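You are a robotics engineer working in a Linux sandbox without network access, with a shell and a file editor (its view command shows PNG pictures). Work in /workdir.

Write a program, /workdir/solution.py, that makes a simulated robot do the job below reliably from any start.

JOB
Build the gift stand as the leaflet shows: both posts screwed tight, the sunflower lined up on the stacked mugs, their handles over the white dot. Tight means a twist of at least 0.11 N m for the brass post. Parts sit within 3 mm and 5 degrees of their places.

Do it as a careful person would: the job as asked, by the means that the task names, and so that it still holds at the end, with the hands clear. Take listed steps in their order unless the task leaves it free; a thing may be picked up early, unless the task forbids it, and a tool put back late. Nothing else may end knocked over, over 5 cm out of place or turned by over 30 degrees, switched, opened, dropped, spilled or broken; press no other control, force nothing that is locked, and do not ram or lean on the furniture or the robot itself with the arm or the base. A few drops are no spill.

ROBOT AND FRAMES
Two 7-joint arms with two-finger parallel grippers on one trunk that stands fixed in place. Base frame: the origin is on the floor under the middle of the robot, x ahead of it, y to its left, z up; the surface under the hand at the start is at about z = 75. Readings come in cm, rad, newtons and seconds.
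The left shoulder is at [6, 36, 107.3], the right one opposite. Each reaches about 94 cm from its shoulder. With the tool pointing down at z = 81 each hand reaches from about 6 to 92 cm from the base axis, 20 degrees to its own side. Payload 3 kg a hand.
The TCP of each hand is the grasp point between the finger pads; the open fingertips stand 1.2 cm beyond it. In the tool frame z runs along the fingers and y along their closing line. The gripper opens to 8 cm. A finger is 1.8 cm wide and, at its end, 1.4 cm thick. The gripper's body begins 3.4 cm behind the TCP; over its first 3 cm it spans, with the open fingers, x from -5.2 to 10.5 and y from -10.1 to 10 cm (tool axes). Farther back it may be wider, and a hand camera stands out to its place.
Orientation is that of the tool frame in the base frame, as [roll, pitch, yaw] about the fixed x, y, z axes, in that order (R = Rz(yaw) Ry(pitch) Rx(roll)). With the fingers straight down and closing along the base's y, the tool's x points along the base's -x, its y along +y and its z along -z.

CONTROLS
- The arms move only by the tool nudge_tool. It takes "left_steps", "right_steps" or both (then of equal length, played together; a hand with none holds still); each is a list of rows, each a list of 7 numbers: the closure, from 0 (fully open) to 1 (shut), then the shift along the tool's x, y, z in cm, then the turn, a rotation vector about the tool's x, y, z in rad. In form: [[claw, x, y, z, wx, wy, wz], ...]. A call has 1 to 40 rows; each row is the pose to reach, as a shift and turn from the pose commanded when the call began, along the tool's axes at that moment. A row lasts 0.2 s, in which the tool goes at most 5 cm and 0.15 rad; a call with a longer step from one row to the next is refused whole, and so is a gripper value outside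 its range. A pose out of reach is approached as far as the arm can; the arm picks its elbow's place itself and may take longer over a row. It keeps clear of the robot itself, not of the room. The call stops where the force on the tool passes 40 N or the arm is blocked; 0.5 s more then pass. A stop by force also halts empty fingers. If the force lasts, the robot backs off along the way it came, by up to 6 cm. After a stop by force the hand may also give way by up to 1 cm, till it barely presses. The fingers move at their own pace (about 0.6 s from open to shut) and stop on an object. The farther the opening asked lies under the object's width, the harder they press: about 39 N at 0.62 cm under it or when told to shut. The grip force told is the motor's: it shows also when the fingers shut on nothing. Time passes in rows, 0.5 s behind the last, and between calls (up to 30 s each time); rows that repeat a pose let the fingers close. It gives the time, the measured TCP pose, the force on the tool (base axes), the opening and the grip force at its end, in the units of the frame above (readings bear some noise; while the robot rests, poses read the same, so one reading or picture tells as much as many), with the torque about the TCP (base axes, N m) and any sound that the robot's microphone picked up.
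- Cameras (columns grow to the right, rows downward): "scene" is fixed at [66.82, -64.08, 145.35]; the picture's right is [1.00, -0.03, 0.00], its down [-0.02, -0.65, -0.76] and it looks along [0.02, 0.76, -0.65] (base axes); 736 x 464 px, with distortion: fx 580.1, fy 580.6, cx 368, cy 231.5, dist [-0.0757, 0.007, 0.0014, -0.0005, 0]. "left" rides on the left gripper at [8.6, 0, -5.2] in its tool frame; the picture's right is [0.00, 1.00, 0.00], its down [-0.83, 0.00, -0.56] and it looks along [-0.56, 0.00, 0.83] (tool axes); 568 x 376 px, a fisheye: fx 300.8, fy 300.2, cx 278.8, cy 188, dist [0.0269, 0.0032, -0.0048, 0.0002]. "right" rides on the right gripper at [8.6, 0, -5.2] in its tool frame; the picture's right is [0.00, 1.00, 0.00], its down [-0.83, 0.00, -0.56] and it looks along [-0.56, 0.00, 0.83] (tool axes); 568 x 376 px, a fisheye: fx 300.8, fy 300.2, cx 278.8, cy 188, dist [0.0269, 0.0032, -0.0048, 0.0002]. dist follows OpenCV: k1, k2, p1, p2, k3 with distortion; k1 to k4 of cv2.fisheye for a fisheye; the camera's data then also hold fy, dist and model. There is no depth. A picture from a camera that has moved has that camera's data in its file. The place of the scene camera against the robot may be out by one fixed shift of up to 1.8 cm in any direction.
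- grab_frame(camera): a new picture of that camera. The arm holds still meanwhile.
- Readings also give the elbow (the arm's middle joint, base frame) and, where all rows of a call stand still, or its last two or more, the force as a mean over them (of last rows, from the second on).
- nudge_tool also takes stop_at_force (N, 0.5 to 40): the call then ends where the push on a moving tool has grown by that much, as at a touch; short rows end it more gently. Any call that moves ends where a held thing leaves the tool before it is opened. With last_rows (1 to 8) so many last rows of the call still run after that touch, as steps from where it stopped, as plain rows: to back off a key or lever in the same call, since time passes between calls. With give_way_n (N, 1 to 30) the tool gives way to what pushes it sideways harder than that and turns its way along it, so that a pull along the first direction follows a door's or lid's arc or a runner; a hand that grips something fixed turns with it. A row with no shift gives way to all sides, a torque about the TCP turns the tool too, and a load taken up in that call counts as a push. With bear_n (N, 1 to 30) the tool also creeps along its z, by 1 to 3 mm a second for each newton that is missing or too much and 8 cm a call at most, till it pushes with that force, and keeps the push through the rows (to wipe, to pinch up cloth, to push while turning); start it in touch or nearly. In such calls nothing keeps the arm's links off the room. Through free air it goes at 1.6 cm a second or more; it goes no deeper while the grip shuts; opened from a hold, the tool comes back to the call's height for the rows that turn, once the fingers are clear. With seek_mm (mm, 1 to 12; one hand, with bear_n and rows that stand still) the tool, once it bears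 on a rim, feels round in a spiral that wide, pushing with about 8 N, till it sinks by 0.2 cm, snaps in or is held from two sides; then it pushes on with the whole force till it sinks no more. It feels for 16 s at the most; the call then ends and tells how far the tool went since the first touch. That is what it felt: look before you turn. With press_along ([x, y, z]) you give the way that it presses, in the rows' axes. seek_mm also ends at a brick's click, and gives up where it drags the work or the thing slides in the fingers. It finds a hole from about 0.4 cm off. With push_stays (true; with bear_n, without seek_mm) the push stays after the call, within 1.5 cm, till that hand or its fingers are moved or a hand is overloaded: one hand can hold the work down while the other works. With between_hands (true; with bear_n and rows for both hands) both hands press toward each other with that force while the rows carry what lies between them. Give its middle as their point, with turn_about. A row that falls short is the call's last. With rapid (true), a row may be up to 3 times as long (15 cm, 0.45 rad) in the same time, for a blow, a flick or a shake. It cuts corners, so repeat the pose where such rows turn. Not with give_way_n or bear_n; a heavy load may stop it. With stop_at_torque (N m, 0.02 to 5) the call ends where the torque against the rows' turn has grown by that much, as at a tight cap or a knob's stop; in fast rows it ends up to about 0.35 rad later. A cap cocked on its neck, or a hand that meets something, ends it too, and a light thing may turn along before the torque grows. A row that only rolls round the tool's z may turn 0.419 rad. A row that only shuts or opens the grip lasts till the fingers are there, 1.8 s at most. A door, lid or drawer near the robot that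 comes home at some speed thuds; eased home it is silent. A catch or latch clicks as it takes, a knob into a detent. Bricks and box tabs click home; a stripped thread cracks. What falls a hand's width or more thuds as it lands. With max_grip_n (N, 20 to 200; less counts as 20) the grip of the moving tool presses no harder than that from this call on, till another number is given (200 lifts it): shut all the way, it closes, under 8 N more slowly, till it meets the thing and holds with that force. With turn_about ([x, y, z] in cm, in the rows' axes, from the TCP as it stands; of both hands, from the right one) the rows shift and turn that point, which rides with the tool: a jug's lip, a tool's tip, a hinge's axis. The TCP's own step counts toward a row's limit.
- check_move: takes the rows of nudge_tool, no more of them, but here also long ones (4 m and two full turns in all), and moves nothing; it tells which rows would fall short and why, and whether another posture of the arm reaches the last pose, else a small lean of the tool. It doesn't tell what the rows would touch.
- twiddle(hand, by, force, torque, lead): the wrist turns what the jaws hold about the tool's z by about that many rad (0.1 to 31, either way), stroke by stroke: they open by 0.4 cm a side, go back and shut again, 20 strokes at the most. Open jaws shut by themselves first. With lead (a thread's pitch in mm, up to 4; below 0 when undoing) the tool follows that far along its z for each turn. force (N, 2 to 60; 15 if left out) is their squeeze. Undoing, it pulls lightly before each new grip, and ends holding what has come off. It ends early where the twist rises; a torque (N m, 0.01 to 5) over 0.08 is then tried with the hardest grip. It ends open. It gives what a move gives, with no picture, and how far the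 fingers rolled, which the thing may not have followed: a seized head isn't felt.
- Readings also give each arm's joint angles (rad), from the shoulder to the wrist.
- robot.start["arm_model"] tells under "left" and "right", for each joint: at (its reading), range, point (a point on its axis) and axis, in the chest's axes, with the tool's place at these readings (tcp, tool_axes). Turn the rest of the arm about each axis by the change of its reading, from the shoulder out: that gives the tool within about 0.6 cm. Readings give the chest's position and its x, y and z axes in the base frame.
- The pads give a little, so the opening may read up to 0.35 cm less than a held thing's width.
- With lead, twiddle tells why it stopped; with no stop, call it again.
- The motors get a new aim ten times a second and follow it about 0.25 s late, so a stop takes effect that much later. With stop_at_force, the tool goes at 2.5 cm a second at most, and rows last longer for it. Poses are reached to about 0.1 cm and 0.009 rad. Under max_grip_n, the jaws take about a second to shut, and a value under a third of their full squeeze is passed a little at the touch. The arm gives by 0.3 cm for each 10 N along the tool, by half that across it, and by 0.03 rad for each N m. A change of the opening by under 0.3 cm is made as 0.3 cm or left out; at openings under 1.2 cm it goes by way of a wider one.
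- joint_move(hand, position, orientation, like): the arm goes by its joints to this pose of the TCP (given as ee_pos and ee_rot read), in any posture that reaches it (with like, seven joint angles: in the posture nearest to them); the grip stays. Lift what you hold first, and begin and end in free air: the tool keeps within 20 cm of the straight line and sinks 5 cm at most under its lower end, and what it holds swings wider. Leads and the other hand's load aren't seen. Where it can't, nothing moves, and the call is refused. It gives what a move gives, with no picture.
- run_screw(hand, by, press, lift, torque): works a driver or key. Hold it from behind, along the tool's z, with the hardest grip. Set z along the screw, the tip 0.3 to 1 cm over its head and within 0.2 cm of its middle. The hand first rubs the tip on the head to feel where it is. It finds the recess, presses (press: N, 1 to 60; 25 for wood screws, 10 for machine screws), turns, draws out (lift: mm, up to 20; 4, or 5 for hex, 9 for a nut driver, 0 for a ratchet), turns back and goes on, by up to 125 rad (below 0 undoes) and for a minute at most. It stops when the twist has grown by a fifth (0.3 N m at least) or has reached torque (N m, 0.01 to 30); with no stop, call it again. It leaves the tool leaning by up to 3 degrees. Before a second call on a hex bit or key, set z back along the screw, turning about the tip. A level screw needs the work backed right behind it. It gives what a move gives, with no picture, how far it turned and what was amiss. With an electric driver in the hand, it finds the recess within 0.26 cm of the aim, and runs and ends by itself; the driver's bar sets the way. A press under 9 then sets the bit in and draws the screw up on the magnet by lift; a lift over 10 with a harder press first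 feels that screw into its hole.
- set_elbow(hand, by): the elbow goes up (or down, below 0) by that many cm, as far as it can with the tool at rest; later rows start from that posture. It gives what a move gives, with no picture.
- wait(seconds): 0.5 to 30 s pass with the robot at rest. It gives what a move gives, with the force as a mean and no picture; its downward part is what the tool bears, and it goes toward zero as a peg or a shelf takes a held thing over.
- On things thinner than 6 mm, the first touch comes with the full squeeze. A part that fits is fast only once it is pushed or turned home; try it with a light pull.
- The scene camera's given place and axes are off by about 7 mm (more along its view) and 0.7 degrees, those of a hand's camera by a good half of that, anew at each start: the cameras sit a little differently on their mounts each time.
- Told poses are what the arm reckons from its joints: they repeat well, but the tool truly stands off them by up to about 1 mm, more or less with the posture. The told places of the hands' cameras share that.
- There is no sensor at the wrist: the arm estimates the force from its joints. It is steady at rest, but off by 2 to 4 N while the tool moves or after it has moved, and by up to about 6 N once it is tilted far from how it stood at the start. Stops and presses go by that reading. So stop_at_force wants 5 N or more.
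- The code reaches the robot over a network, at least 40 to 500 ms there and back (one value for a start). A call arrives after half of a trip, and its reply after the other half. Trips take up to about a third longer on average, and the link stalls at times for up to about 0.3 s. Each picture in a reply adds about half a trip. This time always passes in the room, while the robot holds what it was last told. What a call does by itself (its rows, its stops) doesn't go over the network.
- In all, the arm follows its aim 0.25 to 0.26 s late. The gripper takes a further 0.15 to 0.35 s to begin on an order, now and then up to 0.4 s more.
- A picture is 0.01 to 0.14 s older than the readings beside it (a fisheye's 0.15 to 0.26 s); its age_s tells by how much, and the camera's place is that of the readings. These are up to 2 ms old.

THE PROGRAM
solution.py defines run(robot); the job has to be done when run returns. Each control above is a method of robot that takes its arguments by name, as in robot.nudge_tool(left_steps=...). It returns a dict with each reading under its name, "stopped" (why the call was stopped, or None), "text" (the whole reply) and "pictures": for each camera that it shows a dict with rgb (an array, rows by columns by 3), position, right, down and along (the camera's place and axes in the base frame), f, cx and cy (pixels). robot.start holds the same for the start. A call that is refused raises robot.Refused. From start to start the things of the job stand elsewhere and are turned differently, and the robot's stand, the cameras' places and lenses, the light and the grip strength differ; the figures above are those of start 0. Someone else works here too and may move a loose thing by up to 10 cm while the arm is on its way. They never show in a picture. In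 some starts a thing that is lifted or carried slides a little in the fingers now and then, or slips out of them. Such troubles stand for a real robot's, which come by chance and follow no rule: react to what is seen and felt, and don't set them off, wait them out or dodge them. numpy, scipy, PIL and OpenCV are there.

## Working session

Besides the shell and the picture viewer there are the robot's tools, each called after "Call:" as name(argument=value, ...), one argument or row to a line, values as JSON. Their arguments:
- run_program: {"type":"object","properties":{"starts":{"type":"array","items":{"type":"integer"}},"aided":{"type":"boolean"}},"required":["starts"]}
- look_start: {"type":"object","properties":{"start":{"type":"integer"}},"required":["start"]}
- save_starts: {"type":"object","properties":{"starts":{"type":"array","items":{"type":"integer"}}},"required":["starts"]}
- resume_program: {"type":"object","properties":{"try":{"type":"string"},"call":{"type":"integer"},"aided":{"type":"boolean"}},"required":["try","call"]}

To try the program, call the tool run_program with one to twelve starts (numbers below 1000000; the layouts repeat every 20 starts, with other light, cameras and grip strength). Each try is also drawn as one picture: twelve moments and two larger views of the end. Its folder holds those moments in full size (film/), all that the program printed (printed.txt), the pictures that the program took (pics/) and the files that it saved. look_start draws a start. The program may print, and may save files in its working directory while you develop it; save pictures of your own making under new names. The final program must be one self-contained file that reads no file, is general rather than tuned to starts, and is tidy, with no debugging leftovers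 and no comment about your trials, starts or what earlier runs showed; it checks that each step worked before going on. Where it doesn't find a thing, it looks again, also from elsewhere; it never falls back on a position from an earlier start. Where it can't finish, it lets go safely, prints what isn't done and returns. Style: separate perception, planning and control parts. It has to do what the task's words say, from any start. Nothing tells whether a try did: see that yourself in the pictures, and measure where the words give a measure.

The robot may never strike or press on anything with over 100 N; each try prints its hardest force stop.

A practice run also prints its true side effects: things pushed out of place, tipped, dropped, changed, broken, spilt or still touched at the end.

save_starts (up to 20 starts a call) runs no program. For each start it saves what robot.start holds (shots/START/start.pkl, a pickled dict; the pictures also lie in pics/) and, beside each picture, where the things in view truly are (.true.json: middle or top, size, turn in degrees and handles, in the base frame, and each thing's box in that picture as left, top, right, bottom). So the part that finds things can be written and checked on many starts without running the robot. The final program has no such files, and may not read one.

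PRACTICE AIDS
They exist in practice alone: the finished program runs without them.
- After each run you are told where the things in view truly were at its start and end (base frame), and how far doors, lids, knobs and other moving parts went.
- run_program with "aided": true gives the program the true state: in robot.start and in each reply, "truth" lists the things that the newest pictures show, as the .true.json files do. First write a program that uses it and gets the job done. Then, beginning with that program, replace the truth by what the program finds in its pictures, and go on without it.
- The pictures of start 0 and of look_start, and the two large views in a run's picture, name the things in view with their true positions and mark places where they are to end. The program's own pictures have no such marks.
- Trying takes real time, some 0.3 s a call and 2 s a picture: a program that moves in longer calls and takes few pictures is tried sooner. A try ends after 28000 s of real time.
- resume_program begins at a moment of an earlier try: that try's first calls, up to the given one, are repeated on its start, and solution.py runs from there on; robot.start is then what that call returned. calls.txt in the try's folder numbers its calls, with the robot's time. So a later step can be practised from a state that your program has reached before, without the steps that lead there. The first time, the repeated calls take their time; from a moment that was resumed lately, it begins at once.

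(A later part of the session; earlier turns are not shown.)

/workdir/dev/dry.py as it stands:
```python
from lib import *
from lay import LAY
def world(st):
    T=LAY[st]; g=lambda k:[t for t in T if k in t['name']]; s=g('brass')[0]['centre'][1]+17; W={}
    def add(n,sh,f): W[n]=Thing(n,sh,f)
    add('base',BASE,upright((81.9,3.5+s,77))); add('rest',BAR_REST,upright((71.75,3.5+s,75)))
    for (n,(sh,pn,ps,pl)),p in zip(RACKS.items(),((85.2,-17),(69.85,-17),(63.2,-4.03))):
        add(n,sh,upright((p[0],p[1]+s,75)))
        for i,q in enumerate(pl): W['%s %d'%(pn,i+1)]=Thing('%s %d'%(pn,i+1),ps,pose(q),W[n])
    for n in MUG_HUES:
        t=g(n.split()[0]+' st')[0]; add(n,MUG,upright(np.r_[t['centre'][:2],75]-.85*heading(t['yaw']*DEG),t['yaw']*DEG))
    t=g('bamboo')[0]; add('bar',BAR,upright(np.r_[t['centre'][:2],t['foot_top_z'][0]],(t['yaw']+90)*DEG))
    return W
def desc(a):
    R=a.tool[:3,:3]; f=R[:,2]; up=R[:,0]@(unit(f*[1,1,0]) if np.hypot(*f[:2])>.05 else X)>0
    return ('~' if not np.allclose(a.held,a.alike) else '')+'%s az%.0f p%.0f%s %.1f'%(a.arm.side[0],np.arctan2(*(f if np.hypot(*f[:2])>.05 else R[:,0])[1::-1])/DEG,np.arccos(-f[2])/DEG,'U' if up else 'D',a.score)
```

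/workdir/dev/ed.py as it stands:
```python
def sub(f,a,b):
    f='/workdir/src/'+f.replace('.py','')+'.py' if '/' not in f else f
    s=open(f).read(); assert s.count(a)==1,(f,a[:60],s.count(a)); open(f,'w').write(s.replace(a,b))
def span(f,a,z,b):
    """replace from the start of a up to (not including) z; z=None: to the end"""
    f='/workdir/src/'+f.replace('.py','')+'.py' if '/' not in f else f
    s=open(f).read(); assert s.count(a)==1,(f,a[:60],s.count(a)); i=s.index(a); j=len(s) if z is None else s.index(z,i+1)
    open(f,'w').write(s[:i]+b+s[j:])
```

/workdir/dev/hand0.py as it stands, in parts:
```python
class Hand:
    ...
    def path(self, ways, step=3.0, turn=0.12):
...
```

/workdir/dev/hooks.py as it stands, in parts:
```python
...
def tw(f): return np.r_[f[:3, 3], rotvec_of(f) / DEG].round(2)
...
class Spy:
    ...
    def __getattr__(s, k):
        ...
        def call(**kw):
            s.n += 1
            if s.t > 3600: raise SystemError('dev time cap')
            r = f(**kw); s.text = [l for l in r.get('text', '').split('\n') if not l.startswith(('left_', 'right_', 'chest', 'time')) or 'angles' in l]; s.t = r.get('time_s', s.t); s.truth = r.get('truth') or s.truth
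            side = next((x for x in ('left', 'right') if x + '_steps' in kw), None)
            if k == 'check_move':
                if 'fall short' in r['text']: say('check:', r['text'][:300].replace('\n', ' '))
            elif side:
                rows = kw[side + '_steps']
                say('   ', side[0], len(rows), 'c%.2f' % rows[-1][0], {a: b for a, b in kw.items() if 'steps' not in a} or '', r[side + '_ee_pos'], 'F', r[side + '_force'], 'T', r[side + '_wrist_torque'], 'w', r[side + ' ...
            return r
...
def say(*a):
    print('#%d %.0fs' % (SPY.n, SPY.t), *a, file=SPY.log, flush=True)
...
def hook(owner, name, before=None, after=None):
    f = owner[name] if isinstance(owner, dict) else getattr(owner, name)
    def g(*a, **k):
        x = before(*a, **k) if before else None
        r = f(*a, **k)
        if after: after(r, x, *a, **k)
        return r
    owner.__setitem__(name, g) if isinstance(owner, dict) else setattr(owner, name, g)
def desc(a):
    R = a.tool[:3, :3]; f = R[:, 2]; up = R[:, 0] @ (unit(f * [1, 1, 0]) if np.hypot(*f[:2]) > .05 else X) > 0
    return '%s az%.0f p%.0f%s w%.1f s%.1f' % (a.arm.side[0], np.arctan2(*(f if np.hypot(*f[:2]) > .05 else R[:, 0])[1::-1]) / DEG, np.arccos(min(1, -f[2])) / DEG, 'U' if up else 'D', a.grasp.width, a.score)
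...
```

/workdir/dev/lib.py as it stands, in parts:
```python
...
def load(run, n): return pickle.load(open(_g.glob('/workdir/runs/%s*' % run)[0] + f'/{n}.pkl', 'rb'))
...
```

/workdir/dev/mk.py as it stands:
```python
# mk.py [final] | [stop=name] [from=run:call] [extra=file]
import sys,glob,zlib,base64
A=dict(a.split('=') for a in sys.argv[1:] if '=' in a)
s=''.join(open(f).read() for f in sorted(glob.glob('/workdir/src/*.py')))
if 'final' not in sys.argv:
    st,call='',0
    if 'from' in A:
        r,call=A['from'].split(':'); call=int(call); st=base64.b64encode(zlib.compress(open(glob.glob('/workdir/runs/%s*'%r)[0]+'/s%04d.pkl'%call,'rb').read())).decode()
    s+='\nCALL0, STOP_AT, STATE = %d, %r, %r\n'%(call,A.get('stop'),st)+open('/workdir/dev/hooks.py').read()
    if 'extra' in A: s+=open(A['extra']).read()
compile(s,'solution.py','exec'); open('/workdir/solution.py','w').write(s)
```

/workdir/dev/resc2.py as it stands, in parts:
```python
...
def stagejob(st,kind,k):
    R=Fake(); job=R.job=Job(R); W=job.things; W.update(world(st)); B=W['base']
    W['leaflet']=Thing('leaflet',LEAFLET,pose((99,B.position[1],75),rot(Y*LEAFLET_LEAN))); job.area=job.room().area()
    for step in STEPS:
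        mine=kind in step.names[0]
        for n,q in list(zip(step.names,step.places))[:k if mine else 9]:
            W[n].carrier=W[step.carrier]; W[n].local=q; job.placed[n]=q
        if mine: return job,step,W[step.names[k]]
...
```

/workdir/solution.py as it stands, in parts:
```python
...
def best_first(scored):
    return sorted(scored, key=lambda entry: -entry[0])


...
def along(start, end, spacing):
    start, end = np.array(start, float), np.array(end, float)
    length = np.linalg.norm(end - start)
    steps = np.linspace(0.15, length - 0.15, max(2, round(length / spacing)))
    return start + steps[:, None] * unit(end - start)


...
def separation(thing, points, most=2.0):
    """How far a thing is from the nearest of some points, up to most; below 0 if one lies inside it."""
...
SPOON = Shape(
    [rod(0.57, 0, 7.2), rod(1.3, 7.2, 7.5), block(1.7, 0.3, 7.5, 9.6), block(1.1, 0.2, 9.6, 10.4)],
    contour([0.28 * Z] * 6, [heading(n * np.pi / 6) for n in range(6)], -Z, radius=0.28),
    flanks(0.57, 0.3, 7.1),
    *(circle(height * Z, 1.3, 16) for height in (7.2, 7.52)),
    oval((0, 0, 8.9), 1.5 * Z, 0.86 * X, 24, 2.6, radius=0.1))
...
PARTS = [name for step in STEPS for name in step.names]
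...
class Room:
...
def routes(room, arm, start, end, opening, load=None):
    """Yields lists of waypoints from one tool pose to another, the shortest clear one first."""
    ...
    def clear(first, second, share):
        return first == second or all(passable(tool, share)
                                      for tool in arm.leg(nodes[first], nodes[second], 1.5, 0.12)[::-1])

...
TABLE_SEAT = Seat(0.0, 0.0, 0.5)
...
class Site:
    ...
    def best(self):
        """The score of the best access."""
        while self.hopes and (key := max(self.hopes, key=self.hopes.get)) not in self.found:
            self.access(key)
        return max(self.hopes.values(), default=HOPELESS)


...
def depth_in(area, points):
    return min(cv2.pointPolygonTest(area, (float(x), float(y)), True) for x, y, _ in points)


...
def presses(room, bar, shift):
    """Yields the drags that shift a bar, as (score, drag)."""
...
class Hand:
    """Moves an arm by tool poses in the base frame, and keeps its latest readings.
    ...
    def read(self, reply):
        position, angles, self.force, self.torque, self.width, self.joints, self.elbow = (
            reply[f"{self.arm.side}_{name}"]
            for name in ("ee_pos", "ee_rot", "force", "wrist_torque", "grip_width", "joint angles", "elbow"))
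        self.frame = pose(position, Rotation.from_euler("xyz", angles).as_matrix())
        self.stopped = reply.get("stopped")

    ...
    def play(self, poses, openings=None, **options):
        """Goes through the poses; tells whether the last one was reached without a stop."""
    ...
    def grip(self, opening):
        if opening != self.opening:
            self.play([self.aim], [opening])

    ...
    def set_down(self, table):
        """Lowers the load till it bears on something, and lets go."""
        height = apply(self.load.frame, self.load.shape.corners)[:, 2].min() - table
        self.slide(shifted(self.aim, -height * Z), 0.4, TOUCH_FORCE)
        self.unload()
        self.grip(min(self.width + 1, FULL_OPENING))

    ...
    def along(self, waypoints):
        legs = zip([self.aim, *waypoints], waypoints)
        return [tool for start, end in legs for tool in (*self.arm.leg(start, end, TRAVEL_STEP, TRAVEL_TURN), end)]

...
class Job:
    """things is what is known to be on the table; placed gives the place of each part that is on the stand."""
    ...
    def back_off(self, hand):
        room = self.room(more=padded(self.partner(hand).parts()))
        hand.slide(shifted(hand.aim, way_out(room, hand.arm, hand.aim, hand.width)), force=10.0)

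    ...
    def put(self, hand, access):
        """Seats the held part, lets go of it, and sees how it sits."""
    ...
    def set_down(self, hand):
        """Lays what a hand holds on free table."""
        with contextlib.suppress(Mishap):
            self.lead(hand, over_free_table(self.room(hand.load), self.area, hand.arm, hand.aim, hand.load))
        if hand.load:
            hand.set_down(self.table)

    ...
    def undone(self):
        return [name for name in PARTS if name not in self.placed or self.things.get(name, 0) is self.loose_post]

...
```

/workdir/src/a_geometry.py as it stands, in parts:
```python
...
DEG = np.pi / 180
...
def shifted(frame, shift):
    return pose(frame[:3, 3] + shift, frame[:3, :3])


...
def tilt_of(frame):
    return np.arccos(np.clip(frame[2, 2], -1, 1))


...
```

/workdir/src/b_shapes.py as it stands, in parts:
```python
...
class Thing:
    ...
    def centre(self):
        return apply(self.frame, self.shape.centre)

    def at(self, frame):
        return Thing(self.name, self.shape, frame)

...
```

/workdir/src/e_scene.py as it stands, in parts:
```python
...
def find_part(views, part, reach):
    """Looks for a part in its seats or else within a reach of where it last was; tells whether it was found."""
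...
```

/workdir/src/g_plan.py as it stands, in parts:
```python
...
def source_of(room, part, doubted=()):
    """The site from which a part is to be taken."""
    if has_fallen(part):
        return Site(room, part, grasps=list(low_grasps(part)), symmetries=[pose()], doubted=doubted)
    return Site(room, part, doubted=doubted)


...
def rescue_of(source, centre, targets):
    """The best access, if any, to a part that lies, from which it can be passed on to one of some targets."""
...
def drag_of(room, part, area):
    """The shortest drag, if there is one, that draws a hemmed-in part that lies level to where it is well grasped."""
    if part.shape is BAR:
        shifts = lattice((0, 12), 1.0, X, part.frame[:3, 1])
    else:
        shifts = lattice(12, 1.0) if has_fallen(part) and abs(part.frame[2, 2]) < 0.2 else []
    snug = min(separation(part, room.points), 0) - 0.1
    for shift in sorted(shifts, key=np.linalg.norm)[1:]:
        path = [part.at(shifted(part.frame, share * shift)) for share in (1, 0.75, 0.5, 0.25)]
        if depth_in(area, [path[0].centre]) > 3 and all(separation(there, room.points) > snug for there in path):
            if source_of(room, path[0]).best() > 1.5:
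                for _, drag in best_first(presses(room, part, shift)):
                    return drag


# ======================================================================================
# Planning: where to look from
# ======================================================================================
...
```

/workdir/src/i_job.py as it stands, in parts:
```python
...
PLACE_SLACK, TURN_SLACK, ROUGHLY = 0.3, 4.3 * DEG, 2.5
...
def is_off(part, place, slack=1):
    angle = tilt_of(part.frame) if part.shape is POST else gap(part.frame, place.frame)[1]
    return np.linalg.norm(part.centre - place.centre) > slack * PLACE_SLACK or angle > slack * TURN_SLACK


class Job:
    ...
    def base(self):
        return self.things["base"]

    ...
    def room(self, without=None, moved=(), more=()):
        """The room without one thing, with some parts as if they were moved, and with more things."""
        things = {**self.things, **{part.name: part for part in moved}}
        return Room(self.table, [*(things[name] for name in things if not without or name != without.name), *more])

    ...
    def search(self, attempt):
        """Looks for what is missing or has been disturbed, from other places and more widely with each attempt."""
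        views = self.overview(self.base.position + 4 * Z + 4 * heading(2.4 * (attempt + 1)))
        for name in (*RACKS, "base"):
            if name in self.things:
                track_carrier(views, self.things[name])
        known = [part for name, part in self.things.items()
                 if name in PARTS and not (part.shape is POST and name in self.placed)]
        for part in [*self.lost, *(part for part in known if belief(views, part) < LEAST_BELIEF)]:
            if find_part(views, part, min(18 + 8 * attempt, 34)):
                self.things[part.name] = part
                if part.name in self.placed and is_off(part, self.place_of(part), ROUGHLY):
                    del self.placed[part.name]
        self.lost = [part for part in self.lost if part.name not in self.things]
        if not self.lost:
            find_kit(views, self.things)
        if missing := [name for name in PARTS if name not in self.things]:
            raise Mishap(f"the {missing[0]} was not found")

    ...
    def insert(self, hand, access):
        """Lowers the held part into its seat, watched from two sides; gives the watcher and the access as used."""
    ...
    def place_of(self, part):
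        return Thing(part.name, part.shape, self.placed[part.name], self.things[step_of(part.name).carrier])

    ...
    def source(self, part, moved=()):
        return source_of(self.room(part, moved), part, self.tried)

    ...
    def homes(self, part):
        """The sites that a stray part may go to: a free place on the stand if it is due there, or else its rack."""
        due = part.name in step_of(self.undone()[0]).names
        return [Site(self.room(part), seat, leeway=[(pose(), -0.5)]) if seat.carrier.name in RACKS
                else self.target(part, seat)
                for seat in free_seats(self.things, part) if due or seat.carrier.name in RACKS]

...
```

```bash
cd /workdir && cat dev/fake.py dev/resc2.py dev/resc4.py; cat dev/ed.py; nproc; free -m
```

```text
# fake.py layouts... : job logic + planning against an ideal robot
from dry import *
import types
G=globals(); import lib
class Fake:
    class Refused(Exception): pass
    def __init__(s):
        s.p={a.side:parking(a,pose((50,30*a.sign,108),rot(Z*0)@TOOL_DOWN)) for a in ARMS}; s.w={'left':8.,'right':8.}; s.t=0; s.start=s.reply(); s.low=9
    def reply(s):
        r={'stopped':None,'text':''}
        for k,p in s.p.items(): r.update({k+'_ee_pos':p[:3,3],k+'_ee_rot':Rotation.from_matrix(p[:3,:3]).as_euler('xyz'),k+'_force':[0,0,0],k+'_wrist_torque':[0,0,.3*(s.w[k]<2.5)],k+'_grip_width':s.w[k],k+'_joint angles':[0.]*7,k+'_elbow':ARMS[k=='right'].posture(p).elbow})
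        return r
    def nudge_tool(s,**kw):
        k='left' if 'left_steps' in kw else 'right'; rows=np.array(kw[k+'_steps']); assert len(rows)<=40
        d=np.diff(np.vstack([np.zeros(7),rows]),axis=0); assert np.linalg.norm(d[:,1:4],axis=1).max()<=5 and np.linalg.norm(d[:,4:],axis=1).max()<=.15,(np.linalg.norm(d[:,4:],axis=1).max())
        s.p[k]=s.p[k]@pose(rows[-1,1:4],rot(rows[-1,4:])); s.t+=.2*len(rows)+1
        s.w[k]=8*(1-rows[-1,0]) if rows[-1,0]<1 else (s.job.tried[-1][1].width-.1 if s.job.tried else 0)
        return s.reply()
    def wait(s,seconds): s.t+=seconds+.4; return s.reply()
    def check_move(s,**kw): s.t+=.4; return s.reply()
def trial(st,W=None):
    R=Fake(); job=R.job=Job(R); job.things.update(W or world(st)); out=[]; t0=time.time()
    job.things['leaflet']=Thing('leaflet',LEAFLET,pose((99,job.base.position[1],75),rot(Y*LEAFLET_LEAN)))
    job.area=job.room().area(); job.look=lambda hand=None: hand and hand.rest()
    def rel(v,p,e): p.frame=e; return 1
    lib.track_carrier=lib.track_resting=lib.track_held=lambda *a:1; lib.track_seated=rel
    carry,screw,draw=job.carry,job.screw,job.draw_out
    def c(p,w):
        seat=w.put.site.seat
        if seat is TABLE_SEAT or w.score<1.6 or '-v' in sys.argv: out.append('%s%s[%s > %s]'%(p.name,' STAGE@%s'%tw(w.put.frame)[[0,1,5]].round() if seat is TABLE_SEAT else '',desc(w.pick),desc(w.put)))
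        return carry(p,w)
    def d(b):
        p=b.position.copy(); r=draw(b); out.append('DRAG %s %s'%(r,(b.position-p).round(1))); return r
    job.carry,job.draw_out=c,d; watch=job.watch
    def wa(h,a):
        r=watch(h,a)
        if not r or '-v' in sys.argv: out.append('W(%s)'%(r and ((r.frame@CAMERA)[:3,3]-h.load.centre).round() if r else h.load.name))
        return r
    job.watch=wa
    job.note_loss=lambda m: out.append('LOSS '+str(m))
    try: job.build(); job.finish()
    except Mishap as m: out.append('FAIL '+str(m))
    print(st,'cpu',round(time.time()-t0),'sim',round(R.t),'; '.join(out).replace(' mug',''),flush=True)
if __name__=='__main__':
    for st in sys.argv[1:]:
        if st[0]!='-': trial(int(st))
# resc2.py [kind] [made-up n] : rescue planning for the real landings
from fake import *
import pickle
rng=np.random.default_rng(0)
def stagejob(st,kind,k):
    R=Fake(); job=R.job=Job(R); W=job.things; W.update(world(st)); B=W['base']
    W['leaflet']=Thing('leaflet',LEAFLET,pose((99,B.position[1],75),rot(Y*LEAFLET_LEAN))); job.area=job.room().area()
    for step in STEPS:
        mine=kind in step.names[0]
        for n,q in list(zip(step.names,step.places))[:k if mine else 9]:
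            W[n].carrier=W[step.carrier]; W[n].local=q; job.placed[n]=q
        if mine: return job,step,W[step.names[k]]
def attempt(st,kind,k,f):
    job,step,p=stagejob(st,kind,k); p.carrier=None; p.frame=f; t=time.time()
    src=Site(job.room(p),p,grasps=list(low_grasps(p)),symmetries=[pose()]); homes=job.homes(p); pick=rescue_of(src,job.base.position,homes)
    s='NONE src %.1f'%src.best()
    if pick:
        tool,way=next(meetings(src.room,job.base.position,pick.arm,p,pick.grasp,homes))
        d=lambda T:'az%.0f p%.0f'%(np.arctan2(T[1,2],T[0,2])/DEG,np.arccos(-T[2,2])/DEG)
        s='%s | give %s take %s tilt %.0f | %s %s %.1f'%(desc(pick),d(tool),desc(way.pick),tilt_of(way.pick.frame)/DEG,desc(way.put),way.put.site.part.carrier.name,way.score)
    print(st,p.name,(p.centre-job.base.position*(0,1,0)+3.5*Y).round(1),'az %.0f tilt %.0f'%(np.arctan2(f[1,2],f[0,2])/DEG,tilt_of(f)/DEG),'%.0fs'%(time.time()-t),s,flush=True)
    return pick
if __name__=='__main__':
  for st,kind,f in pickle.load(open('dev/landed.pkl','rb')):
    if tilt_of(f)<.3 or f[2,3]<70 or kind not in sys.argv[1:]: continue
    last={'post':1}.get(kind,3)
    attempt(st,kind,rng.integers(last),f) or attempt(st,kind,last,f)
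from resc2 import *
L=[x for x in pickle.load(open('dev/landed.pkl','rb')) if tilt_of(x[2])>1.3 and x[2][2,3]>70 and x[1] in ('spoon','post')]
for st,kind,f in L[int(sys.argv[1])::2]:
    job,step,p=stagejob(st,kind,3 if kind=='spoon' else 1); p.carrier=None; p.frame=f; t=time.time(); room=job.room(p); out=None; n=0
    s0=min(0,separation(p,room.points))
    for shift in sorted(lattice(15,1.0),key=np.linalg.norm):
        if all(separation(p.at(shifted(f,shift*a)),room.points)>s0-.15 for a in np.linspace(1,0,int(np.linalg.norm(shift))+1,endpoint=False)):
            there=p.at(shifted(f,shift)); n+=1
            if depth_in(job.area,[there.centre])<2: continue
            src=Site(room,there,grasps=list(low_grasps(there)),symmetries=[pose()])
            if src.best()>0.5: out=shift,desc(max(src.leading(8),key=lambda a:a.score)); break
    print(st,kind,(p.centre-job.base.position*(0,1,0)+3.5*Y).round(1),'az %.0f'%(np.arctan2(f[1,2],f[0,2])/DEG),'sep %.2f'%s0,n,'%.0fs'%(time.time()-t),out,flush=True)
def sub(f,a,b):
    f='/workdir/src/'+f.replace('.py','')+'.py' if '/' not in f else f
    s=open(f).read(); assert s.count(a)==1,(f,a[:60],s.count(a)); open(f,'w').write(s.replace(a,b))
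def span(f,a,z,b):
    """replace from the start of a up to (not including) z; z=None: to the end"""
    f='/workdir/src/'+f.replace('.py','')+'.py' if '/' not in f else f
    s=open(f).read(); assert s.count(a)==1,(f,a[:60],s.count(a)); i=s.index(a); j=len(s) if z is None else s.index(z,i+1)
    open(f,'w').write(s[:i]+b+s[j:])
2
               total        used        free      shared  buff/cache   available
Mem:            3984         352        3583          13         284        3631
Swap:              0           0           0
```

```bash
cd /workdir && grep -h "STEP\|tighten" runs/034_start117/log.txt | cut -c1-90; tail -5 runs/034_start117/printed.txt; cat runs/036_start100/printed.txt | tail -20; cat src/f_arm.py
```

```text
#44 78s STEP post 1 cpu 93
#73 185s STEP post 1 cpu 110
#163 432s tighten True 13 drift [-0.1   0.16  0.  ] -1.9,-1.3,-0.04 -3.7,-0.1,-0.03 0.2,0.
#167 439s STEP post 1 cpu 113
#195 499s STEP post 1 cpu 119
#322 810s tighten True 9 drift [-0.12 -0.1   0.  ] 1.0,-0.6,0.17 -1.1,-2.5,0.07 -0.2,-0.6,
#326 816s STEP green mug cpu 121
#355 886s STEP teal mug cpu 133
#382 950s STEP blue mug cpu 143
#413 1034s STEP orange mug cpu 160
#441 1104s STEP coaster 1 cpu 172
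#469 1169s STEP coaster 1 cpu 184
#497 1233s STEP coaster 1 cpu 195
#525 1298s STEP coaster 1 cpu 207
#553 1362s STEP bar cpu 219
#581 1428s STEP spoon 1 cpu 229
#609 1495s STEP spoon 1 cpu 238
#636 1558s STEP spoon 1 cpu 248
#665 1631s STEP spoon 1 cpu 261
The gift stand is built.
calls 697 time 1716.3 cpu 272
#619 FIND coaster 4 True [66. -7. 77.] tilt 90 None
#629 MISHAP the fingers did not get hold of the coaster 4
#674 FIND coaster 4 True [66. -7. 77.] tilt 90 None
#683 RESCUE coaster 4 True
#690 MISHAP the coaster 4 slipped out of the fingers
#735 FIND coaster 4 True [66. -3. 77.] tilt 86 None
#744 RESCUE coaster 4 True
#782 DELIVERED
SystemError('dev stop')
calls 815 time 1692.1 cpu 201


# ======================================================================================
# Planning: what the arms reach, and ways that keep clear of things
# ======================================================================================

UPPER_ARM, FOREARM, FOREARM_SKEW = 32.66, 39.28, 12.1 * DEG
FLANGE_BACK, WRIST_OFFSET, LINK_RADIUS = 20.7, 8.8, 6.0
ROLL_MIDDLE, JOINT_TRAVEL, SINGULAR_BEND = 45 * DEG, 164 * DEG, -0.25
TRAVEL_MARGINS, MARGIN_SLOPES = np.array([1.5, 6.0]), np.array([0.1, 0.4])
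STAND_OFF, SLIDE_ROOM = 5.0, 2.0


@dataclass
class Posture:
    """An arm's posture with the elbow up. Its ease is 1 well within the arm's limits and 0 at one."""
    flange: np.ndarray
    wrist: np.ndarray
    elbow: np.ndarray
    roll: np.ndarray
    ease: np.ndarray


@dataclass(frozen=True)
class Arm:
    """Rolls count about the tool's z, toward the side on which the last joint has more travel."""
    side: str
    sign: int

    @property
    def shoulder(self):
        return np.array([6, 36 * self.sign, 107.3])

    def posture(self, tools):
        fingers = tools[..., :3, 2]
        flange, outward = tools[..., :3, 3] - FLANGE_BACK * fingers, 0 * fingers
        for _ in range(4):
            wrist = flange - WRIST_OFFSET * outward
            stretch, ahead = np.linalg.norm(wrist - self.shoulder, axis=-1), unit(wrist - self.shoulder)
            up = unit(Z - ahead[..., 2:] * ahead)
            cosine = (stretch ** 2 + FOREARM ** 2 - UPPER_ARM ** 2) / (2 * stretch * FOREARM)
            rise = np.arccos(np.minimum(cosine, 1))[..., None]
            forearm = ahead * np.cos(rise + FOREARM_SKEW) - up * np.sin(rise + FOREARM_SKEW)
            outward = unit(forearm - dot(forearm, fingers)[..., None] * fingers - SINGULAR_BEND * outward)
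        elbow = wrist - FOREARM * (ahead * np.cos(rise) - up * np.sin(rise))
        roll = np.arctan2(dot(outward, tools[..., :3, 1]), -dot(outward, tools[..., :3, 0]))
        roll = wrap(self.sign * roll - ROLL_MIDDLE)
        bend = np.arctan2(dot(forearm, outward), dot(forearm, fingers)) - SINGULAR_BEND
        swivel = np.arccos(np.clip(dot(np.cross(outward, fingers), np.cross(up, ahead)), -1, 1))
        wrist_room = bend * np.sin(np.minimum(JOINT_TRAVEL - swivel, np.pi / 2))
        ease = np.minimum.reduce([(UPPER_ARM + FOREARM - stretch) / 2.5, (JOINT_TRAVEL - np.abs(roll)) / 0.4,
                                  (wrist_room - 0.3) / 0.5, np.ones_like(bend)])
        return Posture(flange, wrist, elbow, roll + ROLL_MIDDLE, ease)

    def parts(self, tool, opening):
        """The hand and the links behind it, as things."""
        posture = self.posture(tool)
        links = [(posture.flange, posture.wrist), (posture.wrist, posture.elbow)]
        return [Thing("arm", hand_shape(round(opening, 1)), tool),
                *(Thing("arm", shape, pose(start, rot(swing(Z, end - start))))
                  for shape, (start, end) in zip(LINKS, links))]

    def unrolled(self, position, lean):
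        azimuth = np.arctan2(*(position - self.shoulder)[1::-1])
        return rot([*lean, 0]) @ rot(Z * azimuth) @ TOOL_DOWN

    def coordinates(self, tool):
        """Position, lean and roll: straight lines in these keep the last joint within its travel."""
        lean = swing(-Z, tool[:3, 2])[:2]
        roll = self.sign * yaw_of(self.unrolled(tool[:3, 3], lean).T @ tool[:3, :3])
        joint = self.posture(tool).roll
        return np.r_[tool[:3, 3], lean, joint + wrap(roll - joint)]

    def leg(self, start, end, step, turn):
        """Poses from one (left out) to another, no further apart than a step and a turn."""
        first, last = self.coordinates(start), self.coordinates(end)
        count = max(1, int(np.ceil(gap(start, end)[0] / step)))
        while True:
            poses = [pose(at[:3], self.unrolled(at[:3], at[3:5]) @ rot(Z * self.sign * at[5]))
                     for at in np.linspace(first, last, count + 1)]
            widest = max(gap(a, b)[1] for a, b in zip(poses, poses[1:]))
            if widest <= turn:
                return poses[1:]
            count = int(count * widest / turn) + 1


ARMS = [Arm("left", 1), Arm("right", -1)]
LINKS = [Shape([rod(2 * LINK_RADIUS - 1, -4, WRIST_OFFSET + 4)]), Shape([rod(2 * LINK_RADIUS, -4, FOREARM)])]


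class Room:
    """The table's height and the things on it that the arms must keep clear of."""

    def __init__(self, table, things):
        self.table, self.things, self.points = table, things, surface_of(things)

    def including(self, things):
        return Room(self.table, [*self.things, *things])

    def area(self):
        """The polygon that the things' feet span, which is surely table."""
        return cv2.convexHull(np.float32(self.points[self.points[:, 2] < self.table + 1, :2]))[:, 0]

    def margins(self, arm, tool, opening, load=None):
        """How far an arm and its load, should that slide down, are from the things, and how high over the table."""
        parts = arm.parts(tool, opening)
        if load:
            parts += [load.at(shifted(tool @ load.local, -sag * Z)) for sag in (0, SLIDE_ROOM)]
        height = min(apply(part.frame, part.shape.corners)[:, 2].min() for part in parts) - self.table
        return np.array([min(separation(part, self.points) for part in parts), height])

    def clearance(self, arm, tool, opening):
        return min(self.margins(arm, tool, opening) * (1, 4))


def retreats(tool):
    """The directions in which a hand may leave: back along its fingers, up, or nearly level."""
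    return -tool[:3, 2], Z, unit(-tool[:3, 2] * (1, 1, 0) + 0.2 * Z)


def way_out(room, arm, tool, opening):
    """The shift to the stand-off that is clearest all the way; no shift if each is tighter than staying."""
    def clearance(shift):
        return min(1.0, *(room.clearance(arm, shifted(tool, step * shift / 6), opening) for step in range(1, 7)))

    best = max(STAND_OFF * np.array(retreats(tool)), key=lambda shift: clearance(shift) + 0.02 * shift[2])
    return best * (clearance(best) > min(0.1, clearance(0 * Z) - 0.05))


def detours(arm, tool):
    back = unit((arm.shoulder - tool[:3, 3]) * (1, 1, 0))
    return [shifted(tool, back * far + Z * high) for far in (0, 7, 15) for high in (0, 4, 9, 15, 22)]


def routes(room, arm, start, end, opening, load=None):
    """Yields lists of waypoints from one tool pose to another, the shortest clear one first."""
    ends = [(tool, room.margins(arm, tool, opening, load)) for tool in (start, end)]
    nodes = detours(arm, start) + detours(arm, end)
    last = len(nodes) // 2

    def grown(have, distance):
        return have - 0.25 + MARGIN_SLOPES * distance + np.maximum(-have, 0) * min(1, distance / 3)

    def passable(tool, share):
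        need = np.min([TRAVEL_MARGINS, *(grown(have, gap(tool, at)[0]) for at, have in ends)], 0)
        return (arm.posture(tool).ease > -0.25
                and np.all(room.margins(arm, tool, opening, load) > np.minimum(need, share * need)))

    @lru_cache(None)
    def clear(first, second, share):
        return first == second or all(passable(tool, share)
                                      for tool in arm.leg(nodes[first], nodes[second], 1.5, 0.12)[::-1])

    def length(chain):
        return sum(gap(nodes[a], nodes[b])[0] + (a != b) for a, b in zip(chain, chain[1:]))

    chains = sorted(((0, out, back, last) for out in range(last) for back in range(last, len(nodes))), key=length)
    for share in (1.0, 0.4):
        for _, out, back, _ in chains:
            if clear(0, out, share) and clear(back, last, share) and clear(out, back, share):
                yield [nodes[index] for index in dict.fromkeys((out, back, last)) if index]
```

```bash
cd /workdir && cat > /tmp/e5.py <<'EOF'
import sys; sys.path.insert(0,'/workdir/dev')
from ed import *
sub('i_job','''            if find_part(views, part, min(18 + 8 * attempt, 34)):
                self.things[part.name] = part
                if part.name in self.placed and is_off(part, self.place_of(part), ROUGHLY):
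                    del self.placed[part.name]
''','''            if not find_part(views, part, min(18 + 8 * attempt, 34)):
                break
            self.things[part.name] = part
            if part.name in self.placed and is_off(part, self.place_of(part), ROUGHLY):
                del self.placed[part.name]
''')
EOF
./py /tmp/e5.py && (timeout 500 ./py dev/fake.py 0 1 > /tmp/f1.txt 2>&1 & timeout 500 ./py dev/fake.py 6 16 > /tmp/f2.txt 2>&1; wait; cat /tmp/f1.txt /tmp/f2.txt)
```

```text
0 cpu 78 sim 1187 blue STAGE@[ 80.  26. -90.][l az35 p30U 2.4 > l az-80 p30U 2.4]; spoon 2[r az0 p35D 1.6 > r az0 p35D 1.3]; spoon 1[l az0 p25D 2.5 > l az0 p25D 1.4]
1 cpu 167 sim 1260 blue STAGE@[ 90.  30. 180.][l az-40 p42U 2.4 > l az30 p42U 2.3]; DRAG True [-7.   0.1  0. ]; bar[l az179 p0D 1.9 > ~l az0 p6D 1.3]; spoon 2[l az0 p35D 2.2 > l az0 p35D 1.2]; spoon 4[l az0 p25D 2.5 > l az0 p25D 1.4]
6 cpu 84 sim 1247 blue STAGE@[83. 23. 30.][l az6 p45U 1.0 > l az-50 p45U 1.4]; blue STAGE@[71. 25. 90.][l az40 p30U 2.4 > l az100 p30U 2.4]; spoon 2[r az0 p35D 1.6 > r az0 p35D 1.3]; spoon 1[l az0 p25D 2.5 > l az0 p25D 1.4]
16 cpu 91 sim 1242 green[l az8 p20D 1.7 > l az-30 p20D 1.6]; teal[l az148 p20D 2.0 > l az30 p20D 1.3]; blue STAGE@[ 60.  11. -45.][l az-2 p45U 1.0 > l az-135 p45U 1.0]; bar STAGE@[ 66.  17. 135.][r az172 p10D 1.5 > r az45 p10D 2.3]; spoon 2[r az0 p35D 1.6 > r az0 p35D 1.3]; spoon 1[l az0 p25D 2.5 > l az0 p25D 1.4]
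```

```bash
cd /workdir && cat > /tmp/l.py <<'EOF'
import sys; sys.path.insert(0,'/workdir/dev')
from fake import *
import pickle
L=pickle.load(open('dev/landed.pkl','rb'))
for kind in sorted({x[1] for x in L}):
    print(kind,[(int(tilt_of(f)/DEG),*f[:3,3].round().astype(int).tolist()) for st,k,f in L if k==kind])
EOF
./py /tmp/l.py; grep -h "slipped" runs/0{26,27,28,29,30,33,34}_*/log.txt | cut -c1-100 | head -30
```

```text
coaster [(90, 24, 6, 5), (8, 63, 1, 75), (89, 81, 11, 77), (56, 66, 13, 75), (89, 81, 11, 77), (7, 63, 3, 75), (89, 84, 3, 77), (73, 67, 18, 75), (61, 72, 7, 75), (90, 77, 12, 77), (89, 83, -1, 77), (66, 66, 6, 75)]
post [(0, 78, -12, 75), (90, 77, -15, 78), (90, 88, 5, 80), (0, 78, -13, 75), (87, 69, -9, 76), (0, 80, -15, 79), (0, 79, -3, 75), (0, 83, -8, 75), (0, 89, -12, 75), (0, 82, -17, 75), (86, 60, -1, 77)]
spoon [(5, 68, -17, 75), (83, 82, -14, 77), (87, 73, -10, 75), (87, 76, -12, 75), (3, 65, -17, 75), (86, 74, -14, 75), (103, 85, 4, 79), (87, 75, -3, 75), (86, 75, -11, 75), (3, 65, -17, 75), (85, 77, -5, 75), (87, 80, -9, 75), (4, 71, -17, 75), (89, 77, -14, 76), (5, 72, -7, 75), (91, 76, -9, 76), (85, 76, -9, 75), (84, 76, -6, 75), (87, 76, -7, 75), (85, 77, -12, 75), (69, 70, -7, 75), (86, 76, -15, 75)]
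#52 113s MISHAP the post 1 slipped out of the fingers
#640 1412s MISHAP the coaster 2 slipped out of the fingers
#50 124s MISHAP the post 1 slipped out of the fingers
#856 2049s MISHAP the coaster 3 slipped out of the fingers
#416 872s MISHAP the blue mug slipped out of the fingers
#56 135s MISHAP the post 1 slipped out of the fingers
#572 1204s MISHAP the coaster 4 slipped out of the fingers
#667 1396s MISHAP the spoon 2 slipped out of the fingers
```

```bash
cd /workdir && cat > /tmp/r5.py <<'EOF'
import sys; sys.path.insert(0,'/workdir/dev')
from resc2 import *
L=[x for x in pickle.load(open('dev/landed.pkl','rb')) if tilt_of(x[2])>.3 and x[2][2,3]>70 and x[1] in ('spoon','post')]
for st,kind,f in L[int(sys.argv[1])::2]:
    job,step,p=stagejob(st,kind,3 if kind=='spoon' else 1); p.carrier=None; p.frame=f; t=time.time()
    pick=rescue_of(job.source(p),job.base.position,job.homes(p)); t1=time.time()
    d=None if pick else drag_of(job.room(p),p,job.area); t2=time.time(); p2=None
    if d:
        p.frame=shifted(f,d.shift); p2=rescue_of(job.source(p),job.base.position,job.homes(p))
    print(st,kind,p.at(f).centre.round(1),'tilt %.0f'%(tilt_of(f)/DEG),pick and desc(pick),'%.0fs'%(t1-t),d and (d.arm.side,d.shift),'%.0fs'%(t2-t1),p2 and desc(p2),flush=True)
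EOF
(timeout 400 ./py /tmp/r5.py 0 > /tmp/f1.txt 2>&1 & timeout 400 ./py /tmp/r5.py 1 > /tmp/f2.txt 2>&1; wait; cat /tmp/f1.txt /tmp/f2.txt)
```

```text
3 spoon [83.6 -8.7 77.4] tilt 83 r az71 p22D 1.7 2s None 0s None
6 spoon [ 76.8 -17.3  75.5] tilt 87 r az-82 p3D 1.2 1s None 0s None
9 spoon [ 79.1 -12.4  75.7] tilt 86 None 0s ('right', array([-4.,  1.,  0.])) 4s r az19 p4D 2.2
11 spoon [79.8 -3.  75.6] tilt 87 None 0s ('right', array([-4.,  1.,  0.])) 11s r az178 p3D 1.7
12 spoon [ 79.7 -11.1  75.6] tilt 87 None 0s ('right', array([-3.,  0.,  0.])) 7s r az-3 p3D 1.6
13 spoon [85.2 -8.6 75.6] tilt 88 None 0s None 30s None
5 spoon [ 78.8 -18.9  75.6] tilt 89 None 0s None 1s None
8 spoon [70.6 -7.9 75.6] tilt 86 None 0s ('left', array([0., 1., 0.])) 7s r az165 p4D 1.7
14 spoon [81.2 -7.9 75.6] tilt 87 None 0s ('right', array([-5.,  1.,  0.])) 7s r az169 p3D 1.6
17 spoon [74.8 -5.4 76.9] tilt 69 l az20 p21D 2.5 4s None 0s None
18 post [67.9 -7.3 77.1] tilt 87 None 1s None 134s None
6 spoon [ 77.6 -11.2  75.6] tilt 87 None 0s ('right', array([-3.,  0.,  0.])) 14s r az-18 p3D 1.7
6 post [71.9 -6.1 77.9] tilt 90 r az-57 p0U 1.6 3s None 0s None
11 spoon [85.1 -0.8 78.2] tilt 103 None 0s None 0s None
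11 post [87.7 -4.9 79.5] tilt 90 None 0s None 12s None
13 spoon [81.8 -5.2 75.6] tilt 86 None 0s None 50s None
13 post [68.7  1.1 76. ] tilt 88 None 0s None 4s None
8 spoon [80.6 -7.5 75.6] tilt 91 None 0s ('right', array([-5.,  1.,  0.])) 5s r az-165 p1D 2.1
14 spoon [81.1 -6.  75.6] tilt 85 None 0s ('right', array([-5.,  0.,  0.])) 9s r az-1 p5D 1.6
17 spoon [ 82.  -11.3  75.6] tilt 86 None 0s ('right', array([-5.,  0.,  0.])) 6s r az6 p4D 1.7
18 spoon [ 80.5 -12.4  75.6] tilt 87 None 0s None 82s None
```

```bash
cd /workdir && cat > /tmp/e6.py <<'EOF'
import sys; sys.path.insert(0,'/workdir/dev')
from ed import *
span('g_plan','''    snug = min(separation(part, room.points), 0) - 0.1
''','''

# ======================================================================================
# Planning: where to look from''','''    snug = min(separation(part, room.points), 0) - 0.1

    def is_free(shift):
        return depth_in(area, [part.centre + shift]) > 3 and all(
            separation(part.at(shifted(part.frame, share * shift)), room.points) > snug for share in (1, 0.7, 0.35))

    for shift in itertools.islice(filter(is_free, sorted(shifts, key=np.linalg.norm)[1:]), 100):
        if source_of(room, part.at(shifted(part.frame, shift))).best() > 1.5:
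            for _, drag in best_first(presses(room, part, shift)):
                return drag
''')
EOF
./py /tmp/e6.py && cat > dev/x_drop2.py <<'EOF'

import os, re
START = int(re.findall(r'\d+', os.getcwd())[-1]); RNG = np.random.default_rng(START)
EARLY = START in (120, 122, 123, 129)
# kind -> at which of its carries it is let fall
if EARLY: DROPS = {'post': [0, 1], 'mug': [int(RNG.integers(2)), 2 + int(RNG.integers(2))], 'coaster': [1], 'bar': [0]}
elif START in (126, 136): DROPS = {}
else: DROPS = {'spoon': [int(RNG.integers(1, 4))]}
SEEN, DUE = collections.defaultdict(list), set()
def kind_of(name): return next(k for k in ('post', 'mug', 'coaster', 'bar', 'spoon') if k in name)
def arm_drop(job, part, way):
    k = kind_of(part.name)
    if part.name not in SEEN[k] and way.put.site.seat is not TABLE_SEAT:
        if len(SEEN[k]) in DROPS.get(k, ()): DUE.add(part.name)
        SEEN[k].append(part.name)
hook(Job, 'carry', arm_drop)
_travel = Hand.travel
def travel(h, goal, room):
    if h.load and h.load.name in DUE:
        DUE.discard(h.load.name)
        way = next(routes(room, h.arm, h.aim, goal, h.width, h.load), None)
        if way:
            path = h.along(way); load = h.load
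            ok = [k for k in range(1, len(path)) if (path[k] @ load.local)[0, 3] > 65] or [1]
            k = ok[int(RNG.uniform(.1, .8) * len(ok))]
            h.play(path[:k]); h.load = None
            h.play((path[k:k + 2] + path[-1:] * 2)[:2], [min(8, h.width + (1.0 if load.shape is not SPOON else 1.4))] * 2)
            say('DROP', load.name, k, len(path), tw(load.frame)); print('#%d' % SPY.n, 'DROP', load.name, load.centre.round())
            h.load = load; h.grip(0.0)
    return _travel(h, goal, room)
Hand.travel = travel
if EARLY:
    Job.screw = lambda job, post: (setattr(job, 'loose_post', None), job.tried.clear())
_build = Job.build
def build(job):
    while True:
        try: return _build(job)
        except Mishap as m:
            if not EARLY: raise
            name = job.undone()[0]; say('GIVEUP', name, m); print('#%d' % SPY.n, 'GIVEUP', name, m)
            for h in job.hands.values():
                if h.load: job.set_down(h); job.back_off(h)
            PARTS[:] = [n for n in PARTS if kind_of(n) != kind_of(name)]; job.lost.clear(); job.tried.clear()
            if not job.undone(): return
Job.build = build
def cap(job, step):
    if SPY.t > (2000 if EARLY else 2250) or EARLY and 'spoon' in step.names[0]: raise SystemError('dev cap')
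hook(Job, 'work_on', cap)
hook(globals(), 'drag_of', None, lambda r, _, room, p, a: (say('drag', p.name, r and (r.arm.side, r.shift, tw(r.tool)), 'cpu %.0f' % time.process_time()), print('#%d' % SPY.n, 'DRAG', p.name, r and r.shift)))
EOF
sed -i 's/if s.t > 3600/if s.t > 2450/' dev/hooks.py && ./py dev/mk.py extra=dev/x_drop2.py && (timeout 300 ./py dev/fake.py 1 > /tmp/f1.txt 2>&1 & timeout 300 ./py dev/fake.py 15 > /tmp/f2.txt 2>&1; wait; cat /tmp/f1.txt /tmp/f2.txt); mkdir -p /tmp/t_start120 && cd /tmp/t_start120 && /workdir/py -c "
exec(open('/workdir/solution.py').read()); print(DROPS)"; cp -r /workdir/src /tmp/src_bak_7
```

```text
1 cpu 174 sim 1260 blue STAGE@[ 90.  30. 180.][l az-40 p42U 2.4 > l az30 p42U 2.3]; DRAG True [-7.   0.1  0. ]; bar[l az179 p0D 1.9 > ~l az0 p6D 1.3]; spoon 2[l az0 p35D 2.2 > l az0 p35D 1.2]; spoon 4[l az0 p25D 2.5 > l az0 p25D 1.4]
15 cpu 162 sim 1197 blue STAGE@[60. 12.  0.][l az7 p42U 2.1 > l az-150 p42U 2.4]; DRAG True [-2. -0.  0.]; bar[l az1 p40U 1.4 > ~l az-83 p40U 1.6]; spoon 2[r az0 p35D 1.6 > r az0 p35D 1.3]; spoon 1[l az0 p25D 2.5 > l az0 p25D 1.4]
Traceback (most recent call last):
  File "<string>", line 2, in <module>
    exec(open('/workdir/solution.py').read()); print(DROPS)
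    ~~~~^^^^^^^^^^^^^^^^^^^^^^^^^^^^^^^^^^^^^
  File "<string>", line 2637, in <module>
IndexError: list index out of range
```

```bash
cd /workdir && cat py; grep -l "os.getcwd" runs/031_start53/* 2>/dev/null | head; ls runs/031_start53 | grep -v pkl; head -5 runs/031_start53/printed.txt; grep -h DROP runs/031_start53/log.txt runs/031_start65/log.txt | cut -c1-80; ./py -c "
import os; os.chdir('/tmp/t_start120'); exec(open('/workdir/solution.py').read()); print(DROPS)"
```

```text
#!/bin/bash
cd /workdir; PYTHONPATH=$PYTHONPATH:/workdir/dev:/workdir OMP_NUM_THREADS=1 OPENBLAS_NUM_THREADS=1 exec python3 "$@"
runs/031_start53/solution.py
calls.txt
film
film.png
log.txt
printed.txt
solution.py
#188 MISHAP the green mug is not where it was
Not done: post 1, post 2, green mug, teal mug, blue mug, orange mug, coaster 3, bar, spoon 1, spoon 2, spoon 3, spoon 4.
calls 242 time 453.0 cpu 192
#141 274s DROP coaster 3 early [63.21  2.58 80.87  0.43 -0.32  0.07]
#155 302s DROP spoon 4 late [78.01 -9.56 90.83  1.57  2.    4.68]
#169 332s DROP spoon 3 late [77.9  -7.61 90.76  1.58  2.52 -5.36]
#181 355s DROP bar late [ 78.03   8.37  87.21   0.32   0.18 179.72]
#201 395s DROP post 1 late [78.21 -6.49 84.36 -0.45 -0.41 88.44]
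#239 524s DROP coaster 2 late [72.14 -1.27 85.96 -0.71 -0.21  0.91]
#253 551s DROP spoon 4 late [ 78.   -14.6   90.28   1.21   2.1    9.25]
#266 580s DROP spoon 3 early [ 71.56 -16.95  82.83   1.1    1.26  -2.01]
#277 601s DROP bar early [ 71.52   3.25  80.58  -0.32   0.   179.9 ]
#297 638s DROP post 1 late [ 78.02 -12.46  84.31  -0.17   0.04  89.46]
{'post': [0, 1], 'mug': [0, 3], 'coaster': [1], 'bar': [0]}
```

```bash
cd /workdir && for d in runs/031_*; do echo $d $(grep -h "put coaster" $d/log.txt | head -1 | cut -c1-120); done; grep -h "File" runs/03[0-6]*/log.txt | head -3
```

```text
runs/031_start43 #49 110s put coaster 1 r az90 p2D w7.0 s2.0 [80.26 -7.11 75.72 1.96 0.04 0.06] w 6.95
runs/031_start46 #49 127s put coaster 1 r az90 p2D w7.0 s2.0 [80.3 -7.15 75.76 1.96 0.04 0.03] w 6.97
runs/031_start49 #49 113s put coaster 1 r az90 p2D w7.0 s2.0 [80.29 -7.08 75.74 1.98 0.02 0.09] w 6.95
runs/031_start51 #49 114s put coaster 2 l az-90 p32D w7.0 s2.3 [80.3 2.94 75.72 -2.03 0.04 0.03] w 6.97
runs/031_start52 #49 108s put coaster 1 r az90 p2D w7.0 s2.0 [80.33 -7.12 75.71 1.98 0.01 0.02] w 6.96
runs/031_start53 #49 108s put coaster 2 l az-90 p32D w7.0 s1.9 [80.3 -2.08 75.74 -2.02 0.03 0. ] w 6.97
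runs/031_start65 #49 109s put coaster 1 r az90 p1U w7.0 s2.0 [80.26 -7.1 75.72 1.48 0.05 -0.04] w 6.97
runs/031_start67 #49 112s put coaster 2 l az-90 p32D w7.0 s2.3 [80.32 2.96 75.71 -1.51 0.03 0.08] w 6.95
runs/031_start68 #49 123s put coaster 2 l az-90 p42D w7.0 s1.9 [80.33 -2.11 75.76 -1.53 0.02 0.02] w 6.96
runs/031_start74 #49 106s put coaster 4 l az-90 p32D w7.0 s1.9 [80.32 -2.04 75.73 -1.51 0.05 0.08] w 6.95
runs/031_start77 #49 117s put coaster 1 r az90 p1D w7.0 s2.0 [80.29 -7.06 75.75 1.48 0.04 0.1 ] w 6.96
runs/031_start78 #49 120s put coaster 1 r az90 p1D w7.0 s2.0 [80.35 -7.08 75.76 1.5 0.01 0.07] w 6.95
  File "solution.py", line 2196, in run
  File "solution.py", line 2101, in run
  File "solution.py", line 2077, in build
```

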